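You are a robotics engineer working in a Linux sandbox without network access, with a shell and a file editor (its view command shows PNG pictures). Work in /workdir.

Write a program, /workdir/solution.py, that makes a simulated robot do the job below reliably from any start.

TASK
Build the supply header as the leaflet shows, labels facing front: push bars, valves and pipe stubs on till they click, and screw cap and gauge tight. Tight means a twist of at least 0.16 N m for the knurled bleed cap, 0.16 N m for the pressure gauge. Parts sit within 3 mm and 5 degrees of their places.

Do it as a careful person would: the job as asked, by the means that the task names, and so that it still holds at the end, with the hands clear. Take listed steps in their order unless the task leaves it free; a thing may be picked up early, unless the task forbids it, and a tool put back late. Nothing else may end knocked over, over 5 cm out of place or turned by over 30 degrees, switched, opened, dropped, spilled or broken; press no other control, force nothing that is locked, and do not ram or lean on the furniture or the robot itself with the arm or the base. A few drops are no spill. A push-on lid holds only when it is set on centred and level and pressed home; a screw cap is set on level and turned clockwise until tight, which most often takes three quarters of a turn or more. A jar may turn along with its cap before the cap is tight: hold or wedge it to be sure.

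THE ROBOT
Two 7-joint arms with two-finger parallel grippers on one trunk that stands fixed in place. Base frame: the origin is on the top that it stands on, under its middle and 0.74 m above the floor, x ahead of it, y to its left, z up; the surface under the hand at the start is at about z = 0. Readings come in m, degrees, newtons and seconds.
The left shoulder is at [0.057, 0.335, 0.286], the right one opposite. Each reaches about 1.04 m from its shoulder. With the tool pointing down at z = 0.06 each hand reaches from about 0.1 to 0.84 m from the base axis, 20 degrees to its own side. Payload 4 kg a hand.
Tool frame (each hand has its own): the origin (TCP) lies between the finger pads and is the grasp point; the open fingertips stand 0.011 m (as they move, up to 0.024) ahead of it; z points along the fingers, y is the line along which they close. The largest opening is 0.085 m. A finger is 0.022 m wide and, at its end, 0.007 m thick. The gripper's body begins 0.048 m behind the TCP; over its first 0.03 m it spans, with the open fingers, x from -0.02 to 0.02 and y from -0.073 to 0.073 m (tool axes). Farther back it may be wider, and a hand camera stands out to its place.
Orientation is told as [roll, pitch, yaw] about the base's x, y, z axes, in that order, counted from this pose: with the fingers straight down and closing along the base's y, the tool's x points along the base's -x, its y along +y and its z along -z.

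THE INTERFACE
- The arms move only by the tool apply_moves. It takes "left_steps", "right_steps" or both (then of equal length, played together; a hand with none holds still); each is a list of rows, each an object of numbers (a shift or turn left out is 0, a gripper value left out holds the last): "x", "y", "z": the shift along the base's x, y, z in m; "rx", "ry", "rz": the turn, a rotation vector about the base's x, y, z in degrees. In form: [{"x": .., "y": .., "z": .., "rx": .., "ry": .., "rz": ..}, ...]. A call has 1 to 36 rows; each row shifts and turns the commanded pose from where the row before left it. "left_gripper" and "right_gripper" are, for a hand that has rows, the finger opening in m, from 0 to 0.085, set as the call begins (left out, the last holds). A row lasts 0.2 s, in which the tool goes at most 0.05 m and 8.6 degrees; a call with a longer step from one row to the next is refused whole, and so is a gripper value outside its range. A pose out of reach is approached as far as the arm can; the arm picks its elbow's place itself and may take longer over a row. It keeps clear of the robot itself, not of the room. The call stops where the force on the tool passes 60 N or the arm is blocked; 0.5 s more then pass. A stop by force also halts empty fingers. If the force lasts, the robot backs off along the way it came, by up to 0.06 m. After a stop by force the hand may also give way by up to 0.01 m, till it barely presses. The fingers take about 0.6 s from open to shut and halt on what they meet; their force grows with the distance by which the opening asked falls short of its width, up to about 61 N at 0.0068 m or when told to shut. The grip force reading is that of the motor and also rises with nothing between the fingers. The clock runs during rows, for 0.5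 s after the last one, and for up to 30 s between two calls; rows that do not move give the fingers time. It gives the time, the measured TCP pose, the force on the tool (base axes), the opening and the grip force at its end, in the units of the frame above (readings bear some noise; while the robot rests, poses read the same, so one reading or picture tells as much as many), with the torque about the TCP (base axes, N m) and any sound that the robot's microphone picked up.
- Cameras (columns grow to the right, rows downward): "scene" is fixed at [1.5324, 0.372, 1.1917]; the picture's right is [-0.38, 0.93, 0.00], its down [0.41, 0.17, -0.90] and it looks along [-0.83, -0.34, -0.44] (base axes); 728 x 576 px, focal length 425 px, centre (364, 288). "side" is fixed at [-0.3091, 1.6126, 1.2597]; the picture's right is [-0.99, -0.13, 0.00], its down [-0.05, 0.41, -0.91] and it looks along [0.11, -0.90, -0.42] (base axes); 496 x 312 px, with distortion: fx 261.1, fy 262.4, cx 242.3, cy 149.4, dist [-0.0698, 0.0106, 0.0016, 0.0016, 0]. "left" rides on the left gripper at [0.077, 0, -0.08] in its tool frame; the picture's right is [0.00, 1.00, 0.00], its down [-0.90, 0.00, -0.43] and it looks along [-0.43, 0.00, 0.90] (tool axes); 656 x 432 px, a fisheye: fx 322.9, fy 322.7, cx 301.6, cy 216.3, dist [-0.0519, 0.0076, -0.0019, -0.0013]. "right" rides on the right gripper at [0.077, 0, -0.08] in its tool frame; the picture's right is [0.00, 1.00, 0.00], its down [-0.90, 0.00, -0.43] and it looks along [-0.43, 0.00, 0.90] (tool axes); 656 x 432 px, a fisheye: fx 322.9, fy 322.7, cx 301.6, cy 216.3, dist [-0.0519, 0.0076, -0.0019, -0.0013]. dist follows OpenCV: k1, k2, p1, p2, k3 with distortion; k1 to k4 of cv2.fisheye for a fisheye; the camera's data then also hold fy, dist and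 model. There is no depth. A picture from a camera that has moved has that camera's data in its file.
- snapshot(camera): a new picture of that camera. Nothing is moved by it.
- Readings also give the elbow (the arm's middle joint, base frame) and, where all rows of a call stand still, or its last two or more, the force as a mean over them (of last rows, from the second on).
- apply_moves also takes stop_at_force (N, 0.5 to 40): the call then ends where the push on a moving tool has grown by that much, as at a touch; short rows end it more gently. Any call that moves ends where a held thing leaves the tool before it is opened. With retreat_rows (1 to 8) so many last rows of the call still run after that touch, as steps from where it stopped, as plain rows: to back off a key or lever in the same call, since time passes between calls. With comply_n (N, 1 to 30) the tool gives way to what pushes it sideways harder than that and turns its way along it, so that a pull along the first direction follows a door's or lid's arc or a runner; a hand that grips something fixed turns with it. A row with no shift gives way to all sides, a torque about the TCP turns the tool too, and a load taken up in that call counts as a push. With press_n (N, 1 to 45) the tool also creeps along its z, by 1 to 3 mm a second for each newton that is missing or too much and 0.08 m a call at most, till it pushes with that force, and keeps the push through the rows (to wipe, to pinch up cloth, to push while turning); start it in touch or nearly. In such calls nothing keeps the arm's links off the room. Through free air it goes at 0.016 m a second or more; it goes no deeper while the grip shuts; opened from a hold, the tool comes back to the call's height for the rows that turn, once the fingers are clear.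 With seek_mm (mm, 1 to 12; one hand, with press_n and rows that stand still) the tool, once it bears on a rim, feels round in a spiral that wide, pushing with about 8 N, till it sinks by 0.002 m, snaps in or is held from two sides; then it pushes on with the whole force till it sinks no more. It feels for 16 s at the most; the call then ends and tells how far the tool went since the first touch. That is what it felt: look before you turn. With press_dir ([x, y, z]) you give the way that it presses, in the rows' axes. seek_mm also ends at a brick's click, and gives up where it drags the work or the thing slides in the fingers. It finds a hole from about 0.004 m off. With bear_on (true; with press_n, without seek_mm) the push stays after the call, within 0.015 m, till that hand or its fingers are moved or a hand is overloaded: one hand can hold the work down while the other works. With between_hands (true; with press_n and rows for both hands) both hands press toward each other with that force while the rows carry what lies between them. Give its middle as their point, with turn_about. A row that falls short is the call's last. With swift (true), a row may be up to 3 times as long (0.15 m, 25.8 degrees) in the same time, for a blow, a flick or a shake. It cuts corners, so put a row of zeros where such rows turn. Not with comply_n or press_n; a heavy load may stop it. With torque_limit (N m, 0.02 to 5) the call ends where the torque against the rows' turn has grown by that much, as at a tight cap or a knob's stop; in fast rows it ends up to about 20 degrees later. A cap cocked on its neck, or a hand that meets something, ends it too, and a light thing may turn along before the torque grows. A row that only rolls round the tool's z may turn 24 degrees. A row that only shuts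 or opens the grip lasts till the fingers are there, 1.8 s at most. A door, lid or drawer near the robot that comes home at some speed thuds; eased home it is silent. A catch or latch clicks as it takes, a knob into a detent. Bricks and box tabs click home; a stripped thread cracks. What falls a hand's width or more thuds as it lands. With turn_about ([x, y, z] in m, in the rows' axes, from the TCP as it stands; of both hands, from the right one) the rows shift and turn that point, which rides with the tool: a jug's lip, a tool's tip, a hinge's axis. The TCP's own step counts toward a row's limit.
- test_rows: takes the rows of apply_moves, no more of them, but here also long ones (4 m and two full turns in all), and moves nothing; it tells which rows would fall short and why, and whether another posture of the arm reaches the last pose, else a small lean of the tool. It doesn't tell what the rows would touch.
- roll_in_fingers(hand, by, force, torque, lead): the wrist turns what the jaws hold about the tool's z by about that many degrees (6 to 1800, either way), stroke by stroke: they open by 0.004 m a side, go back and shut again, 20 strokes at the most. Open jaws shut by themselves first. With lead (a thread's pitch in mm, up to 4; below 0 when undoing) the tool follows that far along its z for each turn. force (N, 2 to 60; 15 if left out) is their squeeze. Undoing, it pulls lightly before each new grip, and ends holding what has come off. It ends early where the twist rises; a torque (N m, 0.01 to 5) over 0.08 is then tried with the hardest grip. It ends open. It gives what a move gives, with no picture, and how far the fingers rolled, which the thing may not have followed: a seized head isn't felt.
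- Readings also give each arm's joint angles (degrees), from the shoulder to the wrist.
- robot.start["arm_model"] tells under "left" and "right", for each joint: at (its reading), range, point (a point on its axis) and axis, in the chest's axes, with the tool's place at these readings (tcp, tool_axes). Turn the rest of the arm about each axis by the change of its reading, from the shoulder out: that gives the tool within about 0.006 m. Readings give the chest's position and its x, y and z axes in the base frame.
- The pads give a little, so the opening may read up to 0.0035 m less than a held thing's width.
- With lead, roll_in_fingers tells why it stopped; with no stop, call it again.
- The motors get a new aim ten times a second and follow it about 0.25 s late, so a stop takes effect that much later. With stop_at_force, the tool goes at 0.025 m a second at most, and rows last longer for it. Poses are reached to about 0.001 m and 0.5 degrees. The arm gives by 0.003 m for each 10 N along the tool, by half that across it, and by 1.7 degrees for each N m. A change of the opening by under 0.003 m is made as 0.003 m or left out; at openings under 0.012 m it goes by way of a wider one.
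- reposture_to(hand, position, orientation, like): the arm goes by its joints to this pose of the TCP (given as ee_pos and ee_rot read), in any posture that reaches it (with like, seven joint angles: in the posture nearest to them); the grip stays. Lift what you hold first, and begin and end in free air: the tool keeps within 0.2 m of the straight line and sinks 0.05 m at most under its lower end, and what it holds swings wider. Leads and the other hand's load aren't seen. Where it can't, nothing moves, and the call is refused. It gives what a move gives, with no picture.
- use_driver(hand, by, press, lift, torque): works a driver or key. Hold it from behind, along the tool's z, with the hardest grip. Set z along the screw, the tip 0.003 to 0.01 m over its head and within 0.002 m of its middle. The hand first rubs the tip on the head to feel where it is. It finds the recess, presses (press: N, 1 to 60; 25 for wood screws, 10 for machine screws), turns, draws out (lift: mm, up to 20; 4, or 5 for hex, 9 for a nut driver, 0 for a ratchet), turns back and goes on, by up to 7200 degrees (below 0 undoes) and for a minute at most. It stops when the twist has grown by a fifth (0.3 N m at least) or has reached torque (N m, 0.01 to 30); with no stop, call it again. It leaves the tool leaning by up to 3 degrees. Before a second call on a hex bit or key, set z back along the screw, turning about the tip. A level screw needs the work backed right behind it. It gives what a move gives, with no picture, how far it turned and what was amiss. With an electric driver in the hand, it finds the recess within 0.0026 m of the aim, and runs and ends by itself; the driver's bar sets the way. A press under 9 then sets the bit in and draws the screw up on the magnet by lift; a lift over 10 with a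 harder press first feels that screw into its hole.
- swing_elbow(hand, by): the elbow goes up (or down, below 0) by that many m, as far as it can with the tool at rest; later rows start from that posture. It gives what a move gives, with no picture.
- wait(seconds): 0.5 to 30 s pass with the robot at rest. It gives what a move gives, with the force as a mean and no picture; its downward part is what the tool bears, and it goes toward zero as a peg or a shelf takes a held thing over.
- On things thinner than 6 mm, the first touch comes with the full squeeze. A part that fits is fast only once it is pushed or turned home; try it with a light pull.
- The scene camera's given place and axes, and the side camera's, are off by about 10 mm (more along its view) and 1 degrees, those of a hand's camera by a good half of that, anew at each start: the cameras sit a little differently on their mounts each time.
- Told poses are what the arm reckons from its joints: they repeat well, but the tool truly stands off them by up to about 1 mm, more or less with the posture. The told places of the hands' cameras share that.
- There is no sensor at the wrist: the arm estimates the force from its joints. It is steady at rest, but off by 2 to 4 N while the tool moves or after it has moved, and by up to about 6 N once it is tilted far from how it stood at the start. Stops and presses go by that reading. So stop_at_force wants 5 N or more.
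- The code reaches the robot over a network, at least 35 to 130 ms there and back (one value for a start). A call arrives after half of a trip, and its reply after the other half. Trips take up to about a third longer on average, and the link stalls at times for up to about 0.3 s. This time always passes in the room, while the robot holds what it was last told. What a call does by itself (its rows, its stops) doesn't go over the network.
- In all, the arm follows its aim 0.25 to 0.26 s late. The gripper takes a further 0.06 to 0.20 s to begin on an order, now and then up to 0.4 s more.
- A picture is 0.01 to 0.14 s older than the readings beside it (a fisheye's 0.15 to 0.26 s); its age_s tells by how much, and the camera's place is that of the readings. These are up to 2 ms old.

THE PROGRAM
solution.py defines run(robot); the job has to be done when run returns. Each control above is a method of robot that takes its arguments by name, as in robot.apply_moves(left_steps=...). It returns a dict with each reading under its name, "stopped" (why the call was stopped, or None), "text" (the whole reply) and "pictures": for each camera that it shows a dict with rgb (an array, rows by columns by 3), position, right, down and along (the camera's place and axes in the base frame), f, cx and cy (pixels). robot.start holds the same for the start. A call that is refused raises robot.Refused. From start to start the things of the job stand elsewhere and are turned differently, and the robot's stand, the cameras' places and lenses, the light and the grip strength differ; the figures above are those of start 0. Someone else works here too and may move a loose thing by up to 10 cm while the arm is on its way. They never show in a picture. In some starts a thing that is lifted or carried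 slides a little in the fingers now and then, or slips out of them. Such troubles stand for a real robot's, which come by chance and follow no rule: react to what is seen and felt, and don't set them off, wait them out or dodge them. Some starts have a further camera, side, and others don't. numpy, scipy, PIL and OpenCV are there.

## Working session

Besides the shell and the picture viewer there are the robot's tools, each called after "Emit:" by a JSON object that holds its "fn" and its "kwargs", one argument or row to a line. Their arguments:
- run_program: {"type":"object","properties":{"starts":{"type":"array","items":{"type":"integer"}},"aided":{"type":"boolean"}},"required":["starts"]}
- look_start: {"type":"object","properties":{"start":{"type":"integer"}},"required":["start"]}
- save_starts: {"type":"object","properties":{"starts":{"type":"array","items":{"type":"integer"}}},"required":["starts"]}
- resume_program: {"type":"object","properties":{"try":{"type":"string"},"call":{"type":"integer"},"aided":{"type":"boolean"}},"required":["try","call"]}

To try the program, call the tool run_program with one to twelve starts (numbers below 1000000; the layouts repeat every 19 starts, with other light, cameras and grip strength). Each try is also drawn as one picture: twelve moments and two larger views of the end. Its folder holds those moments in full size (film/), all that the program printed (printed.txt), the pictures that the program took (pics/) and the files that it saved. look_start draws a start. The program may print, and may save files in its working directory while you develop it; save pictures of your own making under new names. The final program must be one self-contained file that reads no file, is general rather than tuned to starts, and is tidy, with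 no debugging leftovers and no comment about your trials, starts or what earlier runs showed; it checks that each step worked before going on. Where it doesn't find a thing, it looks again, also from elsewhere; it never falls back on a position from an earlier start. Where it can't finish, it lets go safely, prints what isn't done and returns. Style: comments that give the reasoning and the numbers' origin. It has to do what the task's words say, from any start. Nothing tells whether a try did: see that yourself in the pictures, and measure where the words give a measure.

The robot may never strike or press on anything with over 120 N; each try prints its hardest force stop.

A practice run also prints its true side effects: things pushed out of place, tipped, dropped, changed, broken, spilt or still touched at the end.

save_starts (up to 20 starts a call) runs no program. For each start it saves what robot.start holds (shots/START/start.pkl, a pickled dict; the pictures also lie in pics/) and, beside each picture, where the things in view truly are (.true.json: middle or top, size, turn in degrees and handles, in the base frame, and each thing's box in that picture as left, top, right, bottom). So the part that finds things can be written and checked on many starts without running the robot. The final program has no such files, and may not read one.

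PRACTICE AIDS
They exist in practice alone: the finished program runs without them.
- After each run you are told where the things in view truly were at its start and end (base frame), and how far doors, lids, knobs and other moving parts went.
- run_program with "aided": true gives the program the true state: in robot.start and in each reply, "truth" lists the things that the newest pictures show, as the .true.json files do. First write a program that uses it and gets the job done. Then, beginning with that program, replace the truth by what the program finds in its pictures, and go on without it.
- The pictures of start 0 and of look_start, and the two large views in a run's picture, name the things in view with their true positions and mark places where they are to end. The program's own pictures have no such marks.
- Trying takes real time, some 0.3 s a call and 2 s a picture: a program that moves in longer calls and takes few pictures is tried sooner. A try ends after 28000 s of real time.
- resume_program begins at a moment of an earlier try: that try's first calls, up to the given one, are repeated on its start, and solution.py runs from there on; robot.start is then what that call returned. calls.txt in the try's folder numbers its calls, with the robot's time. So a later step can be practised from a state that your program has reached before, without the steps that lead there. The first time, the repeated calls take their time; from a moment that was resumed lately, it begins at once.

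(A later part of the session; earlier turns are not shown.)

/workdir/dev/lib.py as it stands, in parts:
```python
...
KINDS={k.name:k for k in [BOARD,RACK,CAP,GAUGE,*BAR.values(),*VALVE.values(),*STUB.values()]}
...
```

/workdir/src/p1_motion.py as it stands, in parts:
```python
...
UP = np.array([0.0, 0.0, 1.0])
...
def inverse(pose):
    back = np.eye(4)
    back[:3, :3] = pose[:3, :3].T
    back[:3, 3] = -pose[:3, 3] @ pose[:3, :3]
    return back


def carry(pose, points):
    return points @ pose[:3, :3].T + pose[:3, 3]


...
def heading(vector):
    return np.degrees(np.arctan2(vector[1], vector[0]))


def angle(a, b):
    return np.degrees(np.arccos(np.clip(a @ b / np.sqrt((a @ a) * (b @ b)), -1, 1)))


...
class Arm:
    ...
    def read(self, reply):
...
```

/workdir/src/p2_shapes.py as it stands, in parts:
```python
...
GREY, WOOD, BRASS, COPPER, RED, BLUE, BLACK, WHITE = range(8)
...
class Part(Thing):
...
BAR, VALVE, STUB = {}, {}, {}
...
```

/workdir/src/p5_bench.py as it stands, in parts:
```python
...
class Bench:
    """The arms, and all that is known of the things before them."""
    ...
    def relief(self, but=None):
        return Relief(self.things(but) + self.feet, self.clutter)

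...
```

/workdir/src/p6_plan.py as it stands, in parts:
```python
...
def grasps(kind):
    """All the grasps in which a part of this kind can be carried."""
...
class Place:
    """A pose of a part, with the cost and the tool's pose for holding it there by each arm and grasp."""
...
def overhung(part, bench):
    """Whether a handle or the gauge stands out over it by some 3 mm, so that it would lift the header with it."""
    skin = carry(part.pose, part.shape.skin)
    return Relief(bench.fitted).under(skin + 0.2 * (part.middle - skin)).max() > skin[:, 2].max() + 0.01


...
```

Emit:
{"fn": "run_program", "kwargs": {
  "starts": [228,229,230,231,232,233,234,235,236,237,238,239],
  "aided": true
}}

```text
start 228: the program ran to its end; ended at 2510 s after 1263 calls; force stops 0; side effects: none; picture: runs/022_start228/film.png
truly, at the start (base frame, m): hot header bar middle [0.414, 0.428, 0.025], turned -94.0 degrees; cold header bar middle [0.425, 0.166, 0.025], turned -81.0 degrees; knurled bleed cap middle [0.349, 0.123, 0.009], turned -80.0 degrees; pressure gauge middle [0.307, -0.03, 0.018], turned 30.0 degrees; red valve middle [0.345, 0.481, 0.027], turned -78.0 degrees; red valve middle [0.352, 0.55, 0.027], turned -85.0 degrees; red valve middle [0.328, 0.61, 0.027], turned -88.0 degrees; red pipe stub middle [0.146, 0.166, 0.041], turned -53.0 degrees; red pipe stub middle [0.176, 0.125, 0.041], turned -53.0 degrees; red pipe stub middle [0.206, 0.085, 0.041], turned -53.0 degrees; blue valve middle [0.141, 0.509, 0.027], turned -106.0 degrees; blue valve middle [0.232, 0.488, 0.027], turned -83.0 degrees; blue valve middle [0.13, 0.562, 0.012], turned -79.0 degrees; blue pipe stub middle [0.106, 0.136, 0.041], turned -53.0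 degrees; blue pipe stub middle [0.136, 0.096, 0.041], turned -53.0 degrees; blue pipe stub middle [0.166, 0.055, 0.041], turned -53.0 degrees
truly, at the end (base frame, m): hot header bar middle [0.307, 0.3, 0.049], turned -90.0 degrees; cold header bar middle [0.223, 0.3, 0.05], turned -90.0 degrees; knurled bleed cap middle [0.307, 0.217, 0.064], turned -95.0 degrees; pressure gauge middle [0.223, 0.217, 0.074], turned 31.0 degrees; red valve middle [0.303, 0.385, 0.082], turned -90.0 degrees; red valve middle [0.303, 0.328, 0.082], turned -89.0 degrees; red valve middle [0.303, 0.271, 0.082], turned -91.0 degrees; red pipe stub middle [0.307, 0.386, 0.125], turned 34.0 degrees; red pipe stub middle [0.308, 0.328, 0.125], turned 22.0 degrees; red pipe stub middle [0.308, 0.271, 0.125], turned -5.0 degrees; blue valve middle [0.141, 0.509, 0.027], turned -106.0 degrees; blue valve middle [0.258, 0.217, 0.03], turned -13.0 degrees; blue valve middle [0.13, 0.562, 0.012], turned -79.0 degrees; blue pipe stub middle [0.109, 0.137, 0.041], turned -53.0 degrees; blue pipe stub middle [0.139, 0.097, 0.041], turned -52.0 degrees; blue pipe stub middle [0.171, 0.057, 0.041], turned -51.0 degrees
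Looking again: INJECTED DROP of red valve at [0.26  0.32  0.152].
Looking again: INJECTED DROP of blue valve at [0.271 0.328 0.2  ].
time up

start 229: the program ran to its end; ended at 1860 s after 913 calls; force stops 0; side effects: none; picture: runs/022_start229/film.png
truly, at the start (base frame, m): hot header bar middle [0.394, 0.566, 0.025], turned -91.0 degrees; cold header bar middle [0.427, 0.226, 0.025], turned -95.0 degrees; knurled bleed cap middle [0.296, 0.188, 0.009], turned -113.0 degrees; pressure gauge middle [0.274, 0.118, 0.018], turned -94.0 degrees; red valve middle [0.174, 0.608, 0.027], turned -95.0 degrees; red valve middle [0.319, 0.665, 0.027], turned -111.0 degrees; red valve middle [0.323, 0.616, 0.027], turned -96.0 degrees; red pipe stub middle [0.195, 0.204, 0.041], turned -115.0 degrees; red pipe stub middle [0.173, 0.159, 0.041], turned -115.0 degrees; red pipe stub middle [0.152, 0.114, 0.041], turned -115.0 degrees; blue valve middle [0.14, 0.496, 0.027], turned -64.0 degrees; blue valve middle [0.228, 0.599, 0.027], turned -77.0 degrees; blue valve middle [0.117, 0.586, 0.027], turned -124.0 degrees; blue pipe stub middle [0.15, 0.226, 0.041], turned -115.0 degrees; blue pipe stub middle [0.128, 0.181, 0.041], turned -115.0 degrees; blue pipe stub middle [0.107, 0.136, 0.041], turned -115.0 degrees
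truly, at the end (base frame, m): hot header bar middle [0.307, 0.4, 0.049], turned -90.0 degrees; cold header bar middle [0.223, 0.4, 0.049], turned -90.0 degrees; knurled bleed cap middle [0.307, 0.317, 0.064], turned -78.0 degrees; pressure gauge middle [0.223, 0.317, 0.073], turned -78.0 degrees; red valve middle [0.304, 0.369, 0.083], turned -70.0 degrees; red valve middle [0.303, 0.428, 0.082], turned -90.0 degrees; red valve middle [0.303, 0.485, 0.082], turned -90.0 degrees; red pipe stub middle [0.307, 0.485, 0.125], turned -24.0 degrees; red pipe stub middle [0.307, 0.428, 0.125], turned 19.0 degrees; red pipe stub middle [0.309, 0.37, 0.125], turned -4.0 degrees; blue valve middle [0.14, 0.496, 0.027], turned -64.0 degrees; blue valve middle [0.267, 0.386, 0.045], turned -76.0 degrees; blue valve middle [0.117, 0.586, 0.027], turned -124.0 degrees; blue pipe stub middle [0.15, 0.226, 0.041], turned -115.0 degrees; blue pipe stub middle [0.129, 0.181, 0.041], turned -115.0 degrees; blue pipe stub middle [0.37, 0.16, 0.036], turned -127.0 degrees
Looking again: a blue stub is no longer where it was.
Looking again: INJECTED DROP of blue valve at [0.265 0.383 0.201].
Looking again: the blue stub met something on its way into the aisle.
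Looking again: the blue stub met something on its way into the aisle.
Looking again: the blue stub met something on its way into the aisle.
Looking again: the blue stub met something on its way into the aisle.
Looking again: the blue valve is stuck.
Stopped: the blue valve is stuck. Not fitted: blue valve, blue valve, blue valve.

start 230: the program ran to its end; ended at 2576 s after 1293 calls; force stops 0; side effects: none; picture: runs/022_start230/film.png
truly, at the start (base frame, m): hot header bar middle [0.419, 0.54, 0.013], turned 89.0 degrees; cold header bar middle [0.412, 0.26, 0.025], turned -97.0 degrees; knurled bleed cap middle [0.316, 0.12, 0.009], turned -94.0 degrees; pressure gauge middle [0.407, 0.092, 0.018], turned -142.0 degrees; red valve middle [0.353, 0.585, 0.027], turned -89.0 degrees; red valve middle [0.313, 0.637, 0.027], turned -75.0 degrees; red valve middle [0.391, 0.694, 0.027], turned -78.0 degrees; red pipe stub middle [0.222, 0.21, 0.041], turned -100.0 degrees; red pipe stub middle [0.213, 0.161, 0.041], turned -100.0 degrees; red pipe stub middle [0.205, 0.112, 0.041], turned -100.0 degrees; blue valve middle [0.116, 0.578, 0.027], turned -112.0 degrees; blue valve middle [0.241, 0.627, 0.027], turned -69.0 degrees; blue valve middle [0.122, 0.681, 0.027], turned -79.0 degrees; blue pipe stub middle [0.173, 0.219, 0.041], turned -100.0 degrees; blue pipe stub middle [0.164, 0.17, 0.041], turned -100.0 degrees; blue pipe stub middle [0.156, 0.12, 0.041], turned -100.0 degrees
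truly, at the end (base frame, m): hot header bar middle [0.307, 0.4, 0.049], turned -90.0 degrees; cold header bar middle [0.223, 0.4, 0.049], turned -90.0 degrees; knurled bleed cap middle [0.307, 0.317, 0.065], turned -62.0 degrees; pressure gauge middle [0.223, 0.317, 0.073], turned -121.0 degrees; red valve middle [0.303, 0.485, 0.082], turned -91.0 degrees; red valve middle [0.303, 0.428, 0.082], turned -91.0 degrees; red valve middle [0.303, 0.371, 0.082], turned -90.0 degrees; red pipe stub middle [0.308, 0.486, 0.125], turned -26.0 degrees; red pipe stub middle [0.308, 0.429, 0.125], turned 19.0 degrees; red pipe stub middle [0.307, 0.371, 0.125], turned -35.0 degrees; blue valve middle [0.219, 0.371, 0.082], turned -90.0 degrees; blue valve middle [0.266, 0.324, 0.03], turned -156.0 degrees; blue valve middle [0.271, 0.572, 0.02], turned 42.0 degrees; blue pipe stub middle [0.171, 0.219, 0.041], turned -101.0 degrees; blue pipe stub middle [0.162, 0.169, 0.041], turned -101.0 degrees; blue pipe stub middle [0.152, 0.12, 0.041], turned -101.0 degrees
Looking again: the fingers met something on the way down to the blue bar.
Looking again: a blue stub is no longer where it was.
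Looking again: INJECTED DROP of blue valve at [0.262 0.455 0.201].
Looking again: INJECTED DROP of blue valve at [0.264 0.457 0.202].
Looking again: INJECTED DROP of blue valve at [0.26  0.44  0.189].
time up

start 231: the program ran to its end; ended at 2575 s after 1262 calls; force stops 0; side effects: none; picture: runs/022_start231/film.png
truly, at the start (base frame, m): hot header bar middle [0.437, 0.448, 0.025], turned -100.0 degrees; cold header bar middle [0.442, 0.152, 0.025], turned -82.0 degrees; knurled bleed cap middle [0.338, 0.087, 0.009], turned -29.0 degrees; pressure gauge middle [0.327, -0.028, 0.018], turned -85.0 degrees; red valve middle [0.332, 0.506, 0.027], turned -63.0 degrees; red valve middle [0.321, 0.564, 0.027], turned -94.0 degrees; red valve middle [0.305, 0.614, 0.027], turned -94.0 degrees; red pipe stub middle [0.225, 0.059, 0.041], turned -116.0 degrees; red pipe stub middle [0.203, 0.014, 0.041], turned -116.0 degrees; red pipe stub middle [0.181, -0.031, 0.041], turned -116.0 degrees; blue valve middle [0.122, 0.479, 0.027], turned -84.0 degrees; blue valve middle [0.213, 0.532, 0.012], turned -167.0 degrees; blue valve middle [0.166, 0.61, 0.027], turned -102.0 degrees; blue pipe stub middle [0.18, 0.08, 0.041], turned -116.0 degrees; blue pipe stub middle [0.158, 0.035, 0.041], turned -116.0 degrees; blue pipe stub middle [0.136, -0.01, 0.041], turned -116.0 degrees
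truly, at the end (base frame, m): hot header bar middle [0.307, 0.3, 0.049], turned -90.0 degrees; cold header bar middle [0.223, 0.3, 0.049], turned -90.0 degrees; pressure gauge middle [0.223, 0.217, 0.073], turned -82.0 degrees; red valve middle [0.303, 0.271, 0.082], turned -91.0 degrees; red valve middle [0.303, 0.328, 0.082], turned -91.0 degrees; red valve middle [0.303, 0.385, 0.082], turned -89.0 degrees; red pipe stub middle [0.308, 0.385, 0.125], turned -10.0 degrees; blue valve middle [0.122, 0.479, 0.027], turned -84.0 degrees; blue valve middle [0.213, 0.532, 0.012], turned -167.0 degrees; blue valve middle [0.261, 0.343, 0.03], turned 135.0 degrees; blue pipe stub middle [0.455, 0.043, 0.036], turned -130.0 degrees; blue pipe stub middle [0.307, 0.078, 0.008], turned 163.0 degrees; blue pipe stub middle [0.136, -0.01, 0.041], turned -116.0 degrees; long divider middle [0.115, 0.836, 0.028], turned 0.0 degrees; short divider middle [0.115, 0.801, 0.028], turned 0.0 degrees; drawer base middle [0.133, 1.036, 0.035], turned -90.0 degrees
Looking again: INJECTED DROP of red valve at [0.267 0.302 0.135].
Looking again: INJECTED DROP of blue valve at [0.273 0.33  0.2  ].
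Looking again: the blue valve is stuck.
Looking again: the blue valve is stuck.
Looking again: the blue valve is stuck.
Looking again: the blue valve is stuck.
Looking again: the blue valve is stuck.
Stopped: the blue valve is stuck. Not fitted: blue valve, blue valve, blue valve.

start 232: the program ran to its end; ended at 2460 s after 1245 calls; force stops 0; side effects: none; picture: runs/022_start232/film.png
truly, at the start (base frame, m): hot header bar middle [0.42, 0.465, 0.025], turned -103.0 degrees; cold header bar middle [0.429, 0.164, 0.025], turned -101.0 degrees; knurled bleed cap middle [0.288, 0.12, 0.009], turned -102.0 degrees; pressure gauge middle [0.319, -0.006, 0.018], turned -127.0 degrees; red valve middle [0.346, 0.477, 0.027], turned -104.0 degrees; red valve middle [0.295, 0.529, 0.027], turned -102.0 degrees; red valve middle [0.293, 0.601, 0.027], turned -82.0 degrees; red pipe stub middle [0.135, 0.18, 0.041], turned -80.0 degrees; red pipe stub middle [0.143, 0.131, 0.041], turned -80.0 degrees; red pipe stub middle [0.152, 0.081, 0.041], turned -80.0 degrees; blue valve middle [0.239, 0.49, 0.027], turned -95.0 degrees; blue valve middle [0.182, 0.535, 0.027], turned -96.0 degrees; blue valve middle [0.176, 0.616, 0.027], turned -94.0 degrees; blue pipe stub middle [0.086, 0.171, 0.041], turned -80.0 degrees; blue pipe stub middle [0.094, 0.122, 0.041], turned -80.0 degrees; blue pipe stub middle [0.103, 0.073, 0.041], turned -80.0 degrees
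truly, at the end (base frame, m): hot header bar middle [0.307, 0.3, 0.049], turned -90.0 degrees; cold header bar middle [0.223, 0.3, 0.049], turned -90.0 degrees; knurled bleed cap middle [0.307, 0.217, 0.064], turned -118.0 degrees; pressure gauge middle [0.223, 0.217, 0.073], turned -97.0 degrees; red valve middle [0.303, 0.385, 0.082], turned -90.0 degrees; red valve middle [0.303, 0.328, 0.082], turned -90.0 degrees; red valve middle [0.303, 0.271, 0.082], turned -91.0 degrees; red pipe stub middle [0.307, 0.386, 0.125], turned 30.0 degrees; red pipe stub middle [0.308, 0.329, 0.125], turned 52.0 degrees; red pipe stub middle [0.308, 0.27, 0.125], turned -30.0 degrees; blue valve middle [0.223, 0.518, 0.012], turned -130.0 degrees; blue valve middle [0.253, 0.373, 0.036], turned 7.0 degrees; blue valve middle [0.219, 0.271, 0.082], turned -91.0 degrees; blue pipe stub middle [0.087, 0.171, 0.041], turned -80.0 degrees; blue pipe stub middle [0.096, 0.121, 0.041], turned -85.0 degrees; blue pipe stub middle [0.106, 0.073, 0.041], turned -91.0 degrees
Looking again: left arm: stopped in row 4 (left hand): the held thing left the tool; the commanded pose is now the measured one.
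Looking again: INJECTED DROP of blue valve at [0.266 0.296 0.201].
Looking again: INJECTED DROP of blue valve at [0.264 0.307 0.203].
Looking again: the blue valve is stuck.
Looking again: the blue valve is stuck.
Looking again: the blue valve is stuck.
Looking again: the blue valve is stuck.
Looking again: the blue valve is stuck.
Stopped: the blue valve is stuck. Not fitted: blue valve, blue valve.

start 233: the program ran to its end; ended at 2549 s after 1228 calls; force stops 0; side effects: none; picture: runs/022_start233/film.png
truly, at the start (base frame, m): hot header bar middle [0.395, 0.535, 0.025], turned -78.0 degrees; cold header bar middle [0.413, 0.216, 0.025], turned -89.0 degrees; knurled bleed cap middle [0.331, 0.191, 0.009], turned -96.0 degrees; pressure gauge middle [0.337, 0.117, 0.018], turned -113.0 degrees; red valve middle [0.319, 0.611, 0.027], turned -92.0 degrees; red valve middle [0.304, 0.669, 0.027], turned -84.0 degrees; red valve middle [0.371, 0.697, 0.027], turned -114.0 degrees; red pipe stub middle [0.243, 0.206, 0.041], turned -84.0 degrees; red pipe stub middle [0.248, 0.156, 0.041], turned -84.0 degrees; red pipe stub middle [0.253, 0.106, 0.041], turned -84.0 degrees; blue valve middle [0.126, 0.51, 0.027], turned -99.0 degrees; blue valve middle [0.214, 0.604, 0.027], turned -71.0 degrees; blue valve middle [0.143, 0.663, 0.027], turned -77.0 degrees; blue pipe stub middle [0.193, 0.201, 0.041], turned -84.0 degrees; blue pipe stub middle [0.199, 0.151, 0.041], turned -84.0 degrees; blue pipe stub middle [0.204, 0.101, 0.041], turned -84.0 degrees
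truly, at the end (base frame, m): hot header bar middle [0.307, 0.4, 0.049], turned -90.0 degrees; cold header bar middle [0.223, 0.4, 0.049], turned -90.0 degrees; knurled bleed cap middle [0.307, 0.317, 0.064], turned -63.0 degrees; pressure gauge middle [0.223, 0.317, 0.073], turned -82.0 degrees; red valve middle [0.303, 0.428, 0.082], turned -91.0 degrees; red valve middle [0.303, 0.485, 0.082], turned -89.0 degrees; red valve middle [0.303, 0.371, 0.082], turned -90.0 degrees; red pipe stub middle [0.307, 0.485, 0.125], turned -26.0 degrees; red pipe stub middle [0.307, 0.428, 0.125], turned 17.0 degrees; red pipe stub middle [0.308, 0.371, 0.125], turned -24.0 degrees; blue valve middle [0.126, 0.51, 0.027], turned -99.0 degrees; blue valve middle [0.277, 0.348, 0.03], turned 3.0 degrees; blue valve middle [0.143, 0.663, 0.027], turned -77.0 degrees; blue pipe stub middle [0.193, 0.203, 0.041], turned -85.0 degrees; blue pipe stub middle [0.198, 0.153, 0.041], turned -85.0 degrees; blue pipe stub middle [0.203, 0.104, 0.041], turned -82.0 degrees
Looking again: the red valve has slid too far in the fingers to be pushed home.
Looking again: INJECTED DROP of red valve at [0.262 0.452 0.134].
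Looking again: left arm: stopped in row 4 (left hand): the held thing left the tool; the commanded pose is now the measured one.
Looking again: INJECTED DROP of blue valve at [0.269 0.358 0.202].
Looking again: the blue valve is stuck.
Looking again: the blue valve is stuck.
Looking again: the blue valve is stuck.
time up

start 234: the program ran to its end; ended at 2442 s after 1207 calls; force stops 0; side effects: none; picture: runs/022_start234/film.png
truly, at the start (base frame, m): hot header bar middle [0.416, 0.269, 0.013], turned -76.0 degrees; cold header bar middle [0.449, -0.065, 0.025], turned -91.0 degrees; knurled bleed cap middle [0.26, -0.1, 0.009], turned -116.0 degrees; pressure gauge middle [0.245, -0.194, 0.018], turned -118.0 degrees; red valve middle [0.316, 0.308, 0.027], turned -90.0 degrees; red valve middle [0.32, 0.352, 0.027], turned -92.0 degrees; red valve middle [0.285, 0.413, 0.027], turned -101.0 degrees; red pipe stub middle [0.165, -0.095, 0.041], turned -109.0 degrees; red pipe stub middle [0.148, -0.143, 0.041], turned -109.0 degrees; red pipe stub middle [0.132, -0.19, 0.041], turned -109.0 degrees; blue valve middle [0.213, 0.299, 0.027], turned -98.0 degrees; blue valve middle [0.177, 0.382, 0.027], turned -89.0 degrees; blue valve middle [0.23, 0.415, 0.027], turned -90.0 degrees; blue pipe stub middle [0.118, -0.079, 0.041], turned -109.0 degrees; blue pipe stub middle [0.101, -0.126, 0.041], turned -109.0 degrees; blue pipe stub middle [0.085, -0.173, 0.041], turned -109.0 degrees
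truly, at the end (base frame, m): hot header bar middle [0.307, 0.1, 0.049], turned -90.0 degrees; cold header bar middle [0.223, 0.1, 0.049], turned -90.0 degrees; knurled bleed cap middle [0.307, 0.017, 0.064], turned -101.0 degrees; pressure gauge middle [0.223, 0.017, 0.073], turned -47.0 degrees; red valve middle [0.303, 0.128, 0.082], turned -89.0 degrees; red valve middle [0.303, 0.071, 0.082], turned -90.0 degrees; red valve middle [0.303, 0.185, 0.082], turned -91.0 degrees; red pipe stub middle [0.307, 0.071, 0.125], turned -94.0 degrees; red pipe stub middle [0.308, 0.128, 0.125], turned -105.0 degrees; red pipe stub middle [0.307, 0.185, 0.125], turned 99.0 degrees; blue valve middle [0.213, 0.299, 0.027], turned -98.0 degrees; blue valve middle [0.177, 0.382, 0.027], turned -89.0 degrees; blue valve middle [0.28, 0.164, 0.036], turned -5.0 degrees; blue pipe stub middle [0.423, -0.131, 0.036], turned -158.0 degrees; blue pipe stub middle [0.101, -0.127, 0.041], turned -109.0 degrees; blue pipe stub middle [0.085, -0.174, 0.041], turned -109.0 degrees
Looking again: left arm: stopped in row 9 (left hand): the held thing left the tool; the commanded pose is now the measured one.
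Looking again: INJECTED DROP of blue valve at [0.265 0.161 0.203].
Looking again: the blue valve is stuck.
Looking again: the blue valve is stuck.
Looking again: the blue valve is stuck.
Looking again: the blue valve is stuck.
Looking again: the blue valve is stuck.
Stopped: the blue valve is stuck. Not fitted: blue valve, blue valve, blue valve.

start 235: the program ran to its end; ended at 2557 s after 1271 calls; force stops 0; side effects: none; picture: runs/022_start235/film.png
truly, at the start (base frame, m): hot header bar middle [0.408, 0.437, 0.025], turned -84.0 degrees; cold header bar middle [0.44, 0.134, 0.025], turned -101.0 degrees; knurled bleed cap middle [0.302, 0.123, 0.009], turned -90.0 degrees; pressure gauge middle [0.352, 0.016, 0.018], turned 130.0 degrees; red valve middle [0.325, 0.501, 0.027], turned -103.0 degrees; red valve middle [0.304, 0.554, 0.027], turned -96.0 degrees; red valve middle [0.39, 0.589, 0.027], turned -95.0 degrees; red pipe stub middle [0.243, 0.102, 0.041], turned -89.0 degrees; red pipe stub middle [0.244, 0.052, 0.041], turned -89.0 degrees; red pipe stub middle [0.245, 0.002, 0.041], turned -89.0 degrees; blue valve middle [0.127, 0.467, 0.012], turned 19.0 degrees; blue valve middle [0.244, 0.534, 0.027], turned -98.0 degrees; blue valve middle [0.13, 0.589, 0.012], turned -168.0 degrees; blue pipe stub middle [0.193, 0.101, 0.041], turned -89.0 degrees; blue pipe stub middle [0.194, 0.051, 0.041], turned -89.0 degrees; blue pipe stub middle [0.195, 0.001, 0.041], turned -89.0 degrees
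truly, at the end (base frame, m): hot header bar middle [0.307, 0.3, 0.049], turned -90.0 degrees; cold header bar middle [0.223, 0.3, 0.049], turned -90.0 degrees; knurled bleed cap middle [0.307, 0.217, 0.064], turned -89.0 degrees; pressure gauge middle [0.223, 0.217, 0.073], turned 148.0 degrees; red valve middle [0.303, 0.328, 0.082], turned -91.0 degrees; red valve middle [0.303, 0.385, 0.082], turned -91.0 degrees; red valve middle [0.303, 0.271, 0.082], turned -89.0 degrees; red pipe stub middle [0.308, 0.27, 0.125], turned -59.0 degrees; red pipe stub middle [0.308, 0.329, 0.125], turned -89.0 degrees; red pipe stub middle [0.308, 0.385, 0.125], turned 23.0 degrees; blue valve middle [0.253, 0.227, 0.036], turned 174.0 degrees; blue valve middle [0.393, 0.297, 0.018], turned -73.0 degrees; blue valve middle [0.219, 0.271, 0.082], turned -90.0 degrees; blue pipe stub middle [0.197, 0.101, 0.041], turned -86.0 degrees; blue pipe stub middle [0.198, 0.052, 0.041], turned -89.0 degrees; blue pipe stub middle [0.199, 0.002, 0.041], turned -89.0 degrees
Looking again: INJECTED DROP of red valve at [0.269 0.294 0.136].
Looking again: a red stub is no longer where it was.
Looking again: INJECTED DROP of blue valve at [0.271 0.304 0.201].
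Looking again: INJECTED DROP of blue valve at [0.269 0.299 0.203].
Looking again: the blue valve is stuck.
Looking again: the blue valve is stuck.
Looking again: the blue valve is stuck.
time up

start 236: the program ran to its end; ended at 2557 s after 1252 calls; force stops 0; side effects: none; picture: runs/022_start236/film.png
truly, at the start (base frame, m): hot header bar middle [0.435, 0.235, 0.025], turned -79.0 degrees; cold header bar middle [0.444, -0.048, 0.025], turned -85.0 degrees; knurled bleed cap middle [0.371, -0.146, 0.009], turned -88.0 degrees; pressure gauge middle [0.295, -0.226, 0.018], turned -61.0 degrees; red valve middle [0.316, 0.308, 0.027], turned -99.0 degrees; red valve middle [0.335, 0.36, 0.027], turned -97.0 degrees; red valve middle [0.359, 0.423, 0.012], turned -71.0 degrees; red pipe stub middle [0.163, -0.108, 0.041], turned -89.0 degrees; red pipe stub middle [0.164, -0.158, 0.041], turned -89.0 degrees; red pipe stub middle [0.165, -0.208, 0.041], turned -89.0 degrees; blue valve middle [0.13, 0.261, 0.027], turned -87.0 degrees; blue valve middle [0.246, 0.354, 0.027], turned -105.0 degrees; blue valve middle [0.249, 0.408, 0.027], turned -92.0 degrees; blue pipe stub middle [0.113, -0.108, 0.041], turned -89.0 degrees; blue pipe stub middle [0.114, -0.158, 0.041], turned -89.0 degrees; blue pipe stub middle [0.115, -0.208, 0.041], turned -89.0 degrees
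truly, at the end (base frame, m): hot header bar middle [0.307, 0.1, 0.049], turned -90.0 degrees; cold header bar middle [0.223, 0.1, 0.049], turned -90.0 degrees; knurled bleed cap middle [0.307, 0.017, 0.064], turned -53.0 degrees; pressure gauge middle [0.223, 0.017, 0.073], turned 162.0 degrees; red valve middle [0.302, 0.127, 0.083], turned -91.0 degrees; red valve middle [0.303, 0.071, 0.082], turned -90.0 degrees; red valve middle [0.303, 0.185, 0.082], turned -90.0 degrees; red pipe stub middle [0.307, 0.071, 0.125], turned -43.0 degrees; red pipe stub middle [0.307, 0.126, 0.125], turned -60.0 degrees; red pipe stub middle [0.308, 0.186, 0.125], turned 139.0 degrees; blue valve middle [0.13, 0.261, 0.027], turned -87.0 degrees; blue valve middle [0.218, 0.071, 0.082], turned -91.0 degrees; blue valve middle [0.271, 0.029, 0.03], turned -169.0 degrees; blue pipe stub middle [0.409, 0.025, 0.036], turned -126.0 degrees; blue pipe stub middle [0.113, -0.158, 0.041], turned -89.0 degrees; blue pipe stub middle [0.114, -0.208, 0.041], turned -89.0 degrees
Looking again: the bleed cap is no longer where it was.
Looking again: INJECTED DROP of blue valve at [0.27  0.109 0.202].
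Looking again: INJECTED DROP of blue valve at [0.269 0.152 0.186].
Looking again: the blue valve is stuck.
Looking again: the blue valve is stuck.
Looking again: the blue valve is stuck.
Looking again: the blue valve is stuck.
time up

start 237: the program ran to its end; ended at 1797 s after 876 calls; force stops 0; side effects: none; picture: runs/022_start237/film.png
truly, at the start (base frame, m): hot header bar middle [0.404, 0.52, 0.025], turned -66.0 degrees; cold header bar middle [0.417, 0.2, 0.025], turned -90.0 degrees; knurled bleed cap middle [0.338, 0.198, 0.009], turned -102.0 degrees; pressure gauge middle [0.361, 0.103, 0.018], turned -89.0 degrees; red valve middle [0.301, 0.584, 0.027], turned -96.0 degrees; red valve middle [0.393, 0.665, 0.027], turned -88.0 degrees; red valve middle [0.297, 0.702, 0.027], turned -69.0 degrees; red pipe stub middle [0.253, 0.186, 0.041], turned -94.0 degrees; red pipe stub middle [0.25, 0.136, 0.041], turned -94.0 degrees; red pipe stub middle [0.246, 0.086, 0.041], turned -94.0 degrees; blue valve middle [0.128, 0.502, 0.012], turned 32.0 degrees; blue valve middle [0.19, 0.63, 0.027], turned -88.0 degrees; blue valve middle [0.116, 0.627, 0.027], turned -123.0 degrees; blue pipe stub middle [0.203, 0.19, 0.041], turned -94.0 degrees; blue pipe stub middle [0.2, 0.14, 0.041], turned -94.0 degrees; blue pipe stub middle [0.196, 0.09, 0.041], turned -94.0 degrees
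truly, at the end (base frame, m): hot header bar middle [0.307, 0.4, 0.049], turned -90.0 degrees; cold header bar middle [0.223, 0.4, 0.049], turned -90.0 degrees; knurled bleed cap middle [0.307, 0.317, 0.065], turned -55.0 degrees; pressure gauge middle [0.223, 0.317, 0.073], turned -45.0 degrees; red valve middle [0.302, 0.485, 0.082], turned -90.0 degrees; red valve middle [0.303, 0.371, 0.082], turned -90.0 degrees; red valve middle [0.303, 0.428, 0.082], turned -90.0 degrees; red pipe stub middle [0.307, 0.485, 0.125], turned -20.0 degrees; red pipe stub middle [0.308, 0.428, 0.125], turned 10.0 degrees; red pipe stub middle [0.307, 0.371, 0.125], turned -20.0 degrees; blue valve middle [0.268, 0.42, 0.045], turned -39.0 degrees; blue valve middle [0.162, 0.384, 0.015], turned -25.0 degrees; blue valve middle [0.219, 0.371, 0.082], turned -90.0 degrees; blue pipe stub middle [0.203, 0.189, 0.041], turned -94.0 degrees; blue pipe stub middle [0.2, 0.139, 0.041], turned -94.0 degrees; blue pipe stub middle [0.195, 0.09, 0.041], turned -94.0 degrees
Looking again: the red bar is no longer where it was.
Looking again: INJECTED DROP of blue valve at [0.272 0.476 0.201].
Looking again: INJECTED DROP of blue valve at [0.268 0.484 0.19 ].
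Looking again: INJECTED DROP of blue valve at [0.259 0.42  0.189].
Looking again: the blue stub met something on its way into the aisle.
Looking again: the blue stub met something on its way into the aisle.
Looking again: the blue stub met something on its way into the aisle.
Looking again: the blue stub met something on its way into the aisle.
Stopped: the blue stub met something on its way into the aisle. Not fitted: blue valve, blue valve.

start 238: the program ran to its end; ended at 2368 s after 1159 calls; force stops 0; side effects: none; picture: runs/022_start238/film.png
truly, at the start (base frame, m): hot header bar middle [0.459, 0.236, 0.025], turned -90.0 degrees; cold header bar middle [0.425, -0.046, 0.013], turned 100.0 degrees; knurled bleed cap middle [0.35, -0.12, 0.009], turned -90.0 degrees; pressure gauge middle [0.42, -0.241, 0.018], turned -78.0 degrees; red valve middle [0.318, 0.302, 0.027], turned -114.0 degrees; red valve middle [0.398, 0.345, 0.027], turned -91.0 degrees; red valve middle [0.341, 0.383, 0.027], turned -111.0 degrees; red pipe stub middle [0.263, -0.108, 0.041], turned -74.0 degrees; red pipe stub middle [0.278, -0.156, 0.041], turned -74.0 degrees; red pipe stub middle [0.292, -0.204, 0.041], turned -74.0 degrees; blue valve middle [0.125, 0.241, 0.027], turned -89.0 degrees; blue valve middle [0.161, 0.307, 0.027], turned -96.0 degrees; blue valve middle [0.203, 0.394, 0.027], turned -58.0 degrees; blue pipe stub middle [0.215, -0.122, 0.041], turned -74.0 degrees; blue pipe stub middle [0.23, -0.17, 0.041], turned -74.0 degrees; blue pipe stub middle [0.244, -0.218, 0.041], turned -74.0 degrees
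truly, at the end (base frame, m): hot header bar middle [0.307, 0.1, 0.049], turned -90.0 degrees; cold header bar middle [0.223, 0.1, 0.049], turned -90.0 degrees; knurled bleed cap middle [0.307, 0.017, 0.064], turned -62.0 degrees; pressure gauge middle [0.223, 0.017, 0.073], turned -34.0 degrees; red valve middle [0.303, 0.186, 0.082], turned -90.0 degrees; red valve middle [0.303, 0.128, 0.082], turned -91.0 degrees; red valve middle [0.303, 0.071, 0.082], turned -90.0 degrees; red pipe stub middle [0.307, 0.072, 0.125], turned -72.0 degrees; red pipe stub middle [0.308, 0.129, 0.125], turned -71.0 degrees; red pipe stub middle [0.308, 0.186, 0.125], turned -43.0 degrees; blue valve middle [0.125, 0.241, 0.027], turned -89.0 degrees; blue valve middle [0.259, 0.179, 0.03], turned -165.0 degrees; blue valve middle [0.203, 0.394, 0.027], turned -58.0 degrees; blue pipe stub middle [0.222, -0.119, 0.041], turned -74.0 degrees; blue pipe stub middle [0.233, -0.169, 0.041], turned -76.0 degrees; blue pipe stub middle [0.245, -0.217, 0.041], turned -76.0 degrees
Looking again: INJECTED DROP of red valve at [0.262 0.179 0.104].
Looking again: INJECTED DROP of blue valve at [0.275 0.167 0.201].
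Looking again: the blue valve is stuck.
Looking again: the blue valve is stuck.
Looking again: the blue valve is stuck.
Looking again: the blue valve is stuck.
Looking again: the blue valve is stuck.
Stopped: the blue valve is stuck. Not fitted: blue valve, blue valve, blue valve.

start 239: the program ran to its end; ended at 2549 s after 1270 calls; force stops 0; side effects: none; picture: runs/022_start239/film.png
truly, at the start (base frame, m): hot header bar middle [0.4, 0.266, 0.013], turned -95.0 degrees; cold header bar middle [0.414, -0.062, 0.025], turned -97.0 degrees; knurled bleed cap middle [0.334, -0.159, 0.009], turned 177.0 degrees; pressure gauge middle [0.386, -0.236, 0.018], turned -93.0 degrees; red valve middle [0.285, 0.287, 0.027], turned -70.0 degrees; red valve middle [0.318, 0.36, 0.027], turned -86.0 degrees; red valve middle [0.298, 0.407, 0.027], turned -81.0 degrees; red pipe stub middle [0.153, -0.114, 0.041], turned -58.0 degrees; red pipe stub middle [0.179, -0.157, 0.041], turned -58.0 degrees; red pipe stub middle [0.206, -0.199, 0.041], turned -58.0 degrees; blue valve middle [0.129, 0.184, 0.027], turned -69.0 degrees; blue valve middle [0.14, 0.25, 0.027], turned -77.0 degrees; blue valve middle [0.179, 0.38, 0.027], turned -101.0 degrees; blue pipe stub middle [0.11, -0.141, 0.041], turned -58.0 degrees; blue pipe stub middle [0.137, -0.183, 0.041], turned -58.0 degrees; blue pipe stub middle [0.163, -0.226, 0.041], turned -58.0 degrees
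truly, at the end (base frame, m): hot header bar middle [0.307, 0.1, 0.049], turned -90.0 degrees; cold header bar middle [0.223, 0.1, 0.049], turned -90.0 degrees; knurled bleed cap middle [0.307, 0.017, 0.064], turned -168.0 degrees; pressure gauge middle [0.223, 0.017, 0.073], turned 136.0 degrees; red valve middle [0.303, 0.071, 0.082], turned -90.0 degrees; red valve middle [0.304, 0.128, 0.083], turned -89.0 degrees; red valve middle [0.303, 0.185, 0.082], turned -88.0 degrees; red pipe stub middle [0.31, 0.128, 0.126], turned 20.0 degrees; red pipe stub middle [0.307, 0.071, 0.125], turned -27.0 degrees; red pipe stub middle [0.308, 0.185, 0.125], turned 12.0 degrees; blue valve middle [0.261, 0.179, 0.03], turned 135.0 degrees; blue valve middle [0.14, 0.25, 0.027], turned -77.0 degrees; blue valve middle [0.219, 0.071, 0.083], turned -88.0 degrees; blue pipe stub middle [0.394, 0.42, 0.036], turned 24.0 degrees; blue pipe stub middle [0.139, -0.186, 0.041], turned -57.0 degrees; blue pipe stub middle [0.165, -0.227, 0.041], turned -58.0 degrees
Looking again: the gauge is not in the fingers as it should be.
Looking again: INJECTED DROP of blue valve at [0.266 0.124 0.201].
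Looking again: INJECTED DROP of blue valve at [0.269 0.065 0.186].
Looking again: the blue valve is stuck.
Looking again: the blue valve is stuck.
Looking again: the blue valve is stuck.
Looking again: the blue valve is stuck.
Looking again: the blue valve is stuck.
Stopped: the blue valve is stuck. Not fitted: blue valve, blue valve.
```

```bash
cd /workdir; cp /tmp/solution_020.py solution.py; python3 - <<'E'
import re,glob
for f in sorted(glob.glob('runs/022_*/log.txt')):
    print('==',f.split('start')[1][:-8]); cur=None
    for l in open(f):
        s=l[7:].strip()
        if 'INJECTED DROP' in s:
            if cur: print('  ',' '.join(cur))
            cur=[s.split('of ')[1].split(' at')[0][0]]; continue
        if cur is None: continue
        if s.startswith('lying'):
            T=eval(s[6:s.rindex(']')+1].replace('np.float64',''))
            c=[x for x in T if 'valve' in x[0] and abs(x[1][0])<.03 and abs(x[1][1])<.15]
            d=';'.join('%d,%d,z%d t%d y%d'%(*[round(v*1e3) for v in x[1]],x[2],x[3]) for x in c)
            d='['+d+']'
            if d!=last if len(cur)>1 else True: cur.append(d)
            last=d
        elif s.startswith('pushed'): cur.append('%.0f'%float(s.split()[2]))
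        elif s.startswith('TROUBLE'): cur.append('!'+s.split()[-1])
        elif s.startswith(('GIVEN','TIME')): cur.append(s[:5]); print('  ',' '.join(cur)); cur=None
        elif ' cost ' in s and not s.startswith('TURN'):
            cur.append('W' if 'SWEEP' in s else 'H' if 'SHOVE' in s else 'F' if s.endswith('seat') else 'S')
        elif s.startswith('inspect'): cur.append('OK'); print('  ',' '.join(cur)); cur=None
E
```

```text
== 228
   r [-7,26,z45 t0 y-167] W -110 [-11,-62,z45 t0 y-157] W -54 [-13,-89,z49 t14 y170] W 165 [-14,52,z45 t0 y161] W -135 [-15,-68,z45 t0 y164] W -113 [] H -61 S F OK
   b [-7,-35,z30 t91 y12] W -67 [-8,-84,z30 t91 y-12] W 175 [-5,77,z30 t91 y24] W -179 [-7,-84,z30 t91 y-12] W 179 [-5,79,z30 t91 y25] W -181 TIME 
== 229
   b [2,7,z45 t0 y-94] W !aisle [2,6,z45 t0 y-95] W !aisle W !aisle [3,6,z45 t0 y-95] W !aisle W -24 [3,-5,z45 t0 y-82] W -15 [2,-14,z45 t0 y-76] W !stuck GIVEN
== 230
   b [-6,-4,z30 t91 y-18] W 95 [-7,81,z30 t91 y-1] W -154 [5,-58,z30 t91 y19] W -33 [1,-76,z30 t91 y30] S F
   b [5,7,z30 t91 y21] W 186 [] F OK
   b [-10,80,z31 t91 y174] W -152 [-9,-59,z30 t90 y174] W 132 [-5,57,z30 t91 y169] W -129 [6,-58,z30 t91 y-169] W -33 TIME 
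== 231
   r [-4,57,z30 t91 y177] W -146 [2,-75,z30 t91 y-158] S S F F OK
   b [0,83,z35 t91 y37] W -273 [-4,-20,z32 t90 y-34] W -79 [-3,-79,z35 t84 y-68] W 156 [-4,36,z30 t91 y144] W -136 [-1,-82,z30 t91 y140] H -28 [-2,-77,z30 t91 y139] W 151 [-4,43,z30 t91 y135] W !stuck W !stuck W !stuck W !stuck W !stuck GIVEN
== 232
   b [-3,-1,z45 t0 y-103] F OK
   b [-10,-45,z36 t90 y-9] W -48 [-9,-76,z36 t90 y-15] W 164 [-12,72,z36 t90 y7] W -162 [-11,-75,z36 t90 y-11] W 162 [-13,72,z36 t90 y6] W -160 [-13,-74,z36 t90 y-7] W 161 [-12,72,z36 t90 y7] W !stuck W !stuck W !stuck W !stuck W !stuck GIVEN
== 233
   r [-4,100,z30 t91 y173] S S !one [] S S F OK
   b [-6,-79,z30 t91 y-11] W 171 [-7,77,z30 t91 y15] W -150 [2,-56,z30 t91 y26] W 147 [9,64,z30 t91 y-3] W -134 [5,-44,z30 t91 y-1] W 128 [5,67,z30 t91 y-14] W -137 [12,-52,z30 t91 y3] W !stuck W !stuck W !stuck TIME 
== 234
   b [11,56,z50 t37 y-101] W -235 [10,-70,z36 t90 y15] W 152 [14,65,z36 t90 y-7] W -150 [14,-68,z36 t90 y8] W 148 [15,65,z36 t90 y-4] W -149 [13,-68,z36 t90 y8] W 148 [15,65,z36 t90 y-5] W !stuck W !stuck W !stuck W !stuck W !stuck GIVEN
== 235
   r [-4,-62,z30 t91 y10] S S F F OK
   b [] S S F OK
   b [-10,16,z47 t37 y168] W 70 [-3,79,z36 t90 y-155] W -150 [-7,-58,z36 t90 y-173] W 132 [-11,59,z36 t90 y-170] W 30 [-10,74,z36 t90 y-169] W -144 [-14,-56,z36 t90 y177] W -30 [-12,-73,z36 t90 y174] W !stuck W !stuck W !stuck TIME 
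== 236
   b [-6,36,z30 t91 y-168] S F OK
   b [-9,68,z46 t30 y-127] W -106 [-13,1,z45 t0 y161] W -82 [-12,-72,z46 t5 y143] W 251 [-2,78,z30 t90 y-142] W -183 [-3,-84,z30 t90 y-132] W 155 [5,50,z30 t91 y179] W -136 [6,-71,z30 t91 y-169] W !stuck W !stuck W !stuck W !stuck TIME 
== 237
   b [] F OK
   b [-6,135,z30 t93 y163] S F
   b [2,21,z45 t0 y-39] W !aisle W !aisle [3,21,z45 t0 y-39] W !aisle W !aisle GIVEN
== 238
   r [-7,80,z45 t0 y-86] F OK
   b [-2,82,z30 t91 y-157] W -154 [-9,-56,z30 t90 y175] W 148 [-6,79,z30 t91 y-164] W -152 [-10,-57,z30 t90 y177] W 151 [-6,79,z30 t91 y-164] W -152 [-10,-57,z30 t90 y177] W 150 [-6,79,z30 t91 y-165] W !stuck W !stuck W !stuck W !stuck W !stuck GIVEN
== 239
   b [5,21,z46 t6 y-100] F OK
   b [-9,23,z30 t91 y175] W -119 [-7,-83,z30 t91 y164] W 184 [-7,78,z30 t91 y-167] W -173 [-8,-81,z30 t91 y167] W 173 [1,71,z30 t91 y150] W -168 [-3,-77,z30 t91 y129] W 191 [-4,79,z30 t91 y135] W !stuck W !stuck W !stuck W !stuck W !stuck GIVEN
```

```bash
cd /workdir; export OMP_NUM_THREADS=1 OPENBLAS_NUM_THREADS=1; ls runs/022_start228/pics | wc -l; cat > /tmp/x5.py <<'E'
exec(open('/workdir/dev/lib.py').read())
for f in sorted(glob.glob('runs/022_*')):
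    rec=pickle.load(open(f+'/rec.pkl','rb')); last=None
    class Rb: start=rec[0]['start']
    for e in rec[1:]:
        if e.get('tag')!='survey': continue
        B=Bench(Rb); T=[Part(KINDS[n],p) for n,p in e['things']]; B.board=T[0]; B.fitted=T[1:1+e['nfitted']]; B.loose=T[1+e['nfitted']:]
        Bi=inverse(B.board.pose)
        for p in B.loose:
            q=carry(Bi,p.middle)*1e3
            if p.kind is VALVE[BLUE] and abs(q[0])<25 and -130<q[1]<-50:
                t=min((t for t in e['truth'] if t['name']=='blue valve'),key=lambda t:np.linalg.norm(p.middle-t['centre']))
                R=B.relief(but=p); pl=Place(p.kind,p.pose,B.arms,R); c=(pl.costs+[g.cost for g in grasps(p.kind)])
                ax=Bi[:3,:3]@p.pose[:3,2]
                print(f[-3:],round(B.board.pose[1,3],1),e['nfitted'],q.round(),'yaw',round((heading(ax))%180-90),'tilt',round(angle(ax,UP)),t['tilt'],'roll',round(heading(p.pose[2])),'err',((p.middle-t['centre'])*1e3).round(),'over',int(overhung(p,B)),'cost',c.min().round(1),flush=True)
E
python3 /tmp/x5.py
```

```text
474
228 0.3 10 [ -7. -83.  30.] yaw -15 tilt 90 91 roll 68 err [2. 1. 1.] over 1 cost 10.3
228 0.3 10 [ -6. -84.  30.] yaw -16 tilt 90 91 roll 68 err [1. 0. 1.] over 1 cost 9.4
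230 0.4 10 [  5. -58.  30.] yaw 16 tilt 89 91 roll 73 err [-1. -1.  0.] over 0 cost inf
230 0.4 10 [  0. -76.  30.] yaw 27 tilt 90 91 roll 68 err [-1. -0.  0.] over 0 cost 11.3
230 0.4 11 [ -9. -59.  30.] yaw -4 tilt 90 90 roll -68 err [-1. -0. -0.] over 1 cost inf
230 0.4 11 [  6. -58.  31.] yaw 14 tilt 91 91 roll -78 err [-1.  0. -0.] over 0 cost inf
231 0.3 10 [ -4. -79.  35.] yaw -50 tilt 83 84 roll -107 err [-1. -0. -0.] over 1 cost inf
231 0.3 10 [ -2. -82.  30.] yaw -38 tilt 90 91 roll -72 err [-1. -0. -0.] over 1 cost inf
231 0.3 10 [ -2. -77.  30.] yaw -38 tilt 90 91 roll -68 err [-0. -1. -1.] over 1 cost inf
232 0.3 11 [-10. -76.  36.] yaw -16 tilt 90 90 roll 0 err [-0.  0.  1.] over 1 cost 8.2
232 0.3 11 [-11. -75.  36.] yaw -11 tilt 90 90 roll 0 err [0. 0. 1.] over 1 cost 9.2
232 0.3 11 [-13. -74.  36.] yaw -7 tilt 90 90 roll 0 err [ 0. -0.  1.] over 1 cost 12.2
233 0.4 10 [ -7. -79.  30.] yaw -16 tilt 90 91 roll 68 err [-1. -0.  1.] over 1 cost 11.2
233 0.4 10 [  2. -57.  30.] yaw 23 tilt 90 91 roll 68 err [ 0. -1.  1.] over 0 cost inf
233 0.4 10 [ 12. -53.  29.] yaw 0 tilt 91 91 roll 71 err [-0. -0. -1.] over 1 cost inf
233 0.4 10 [ 12. -53.  30.] yaw 0 tilt 90 91 roll 71 err [-0. -1. -0.] over 1 cost inf
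233 0.4 10 [ 12. -53.  29.] yaw 0 tilt 91 91 roll 71 err [-0. -0. -1.] over 1 cost inf
234 0.1 10 [ 11. -70.  35.] yaw 15 tilt 90 90 roll 167 err [ 1. -0. -0.] over 0 cost 12.0
234 0.1 10 [ 14. -69.  35.] yaw 8 tilt 90 90 roll 166 err [-1. -1. -1.] over 0 cost 7.7
234 0.1 10 [ 14. -69.  35.] yaw 8 tilt 90 90 roll 166 err [ 0. -1. -0.] over 0 cost 7.7
235 0.3 11 [ -8. -59.  36.] yaw 8 tilt 90 90 roll 0 err [ 0. -1.  1.] over 0 cost inf
235 0.3 11 [-19. -57.  37.] yaw -2 tilt 89 90 roll -65 err [-3. -1.  2.] over 1 cost inf
235 0.3 11 [-12. -74.  34.] yaw -6 tilt 89 90 roll 15 err [ 1. -1. -1.] over 1 cost inf
235 0.3 11 [-13. -74.  36.] yaw -6 tilt 90 90 roll 0 err [ 0. -1.  1.] over 1 cost inf
235 0.3 11 [-12. -74.  34.] yaw -6 tilt 89 90 roll 13 err [ 1. -1. -1.] over 1 cost inf
236 0.1 11 [-12. -71.  47.] yaw -56 tilt 6 5 roll 164 err [-0.  0.  1.] over 1 cost inf
236 0.1 11 [ -2. -83.  31.] yaw 48 tilt 90 90 roll -68 err [0. 1. 0.] over 1 cost inf
236 0.1 11 [  6. -70.  30.] yaw 13 tilt 90 91 roll -77 err [-0.  1.  0.] over 0 cost inf
236 0.1 11 [  7. -70.  31.] yaw 13 tilt 90 91 roll -68 err [0. 1. 0.] over 0 cost inf
236 0.1 11 [  6. -70.  30.] yaw 12 tilt 90 91 roll -77 err [-0.  1.  0.] over 0 cost inf
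236 0.1 11 [  6. -70.  31.] yaw 13 tilt 90 91 roll -68 err [-0.  0.  0.] over 0 cost inf
238 0.1 10 [ -9. -56.  30.] yaw -3 tilt 90 90 roll -68 err [1. 0. 1.] over 0 cost inf
238 0.1 10 [-10. -57.  30.] yaw 0 tilt 90 90 roll -68 err [1. 0. 1.] over 1 cost inf
238 0.1 10 [-10. -57.  30.] yaw 0 tilt 90 90 roll -68 err [ 2. -0.  1.] over 1 cost inf
239 0.1 11 [ -7. -82.  31.] yaw -14 tilt 90 91 roll -68 err [1. 1. 1.] over 1 cost 10.2
239 0.1 11 [ -8. -81.  31.] yaw -10 tilt 90 91 roll -68 err [1. 0. 1.] over 1 cost 10.2
239 0.1 11 [ -3. -78.  28.] yaw -49 tilt 88 91 roll -78 err [ 0. -0. -2.] over 1 cost inf
```

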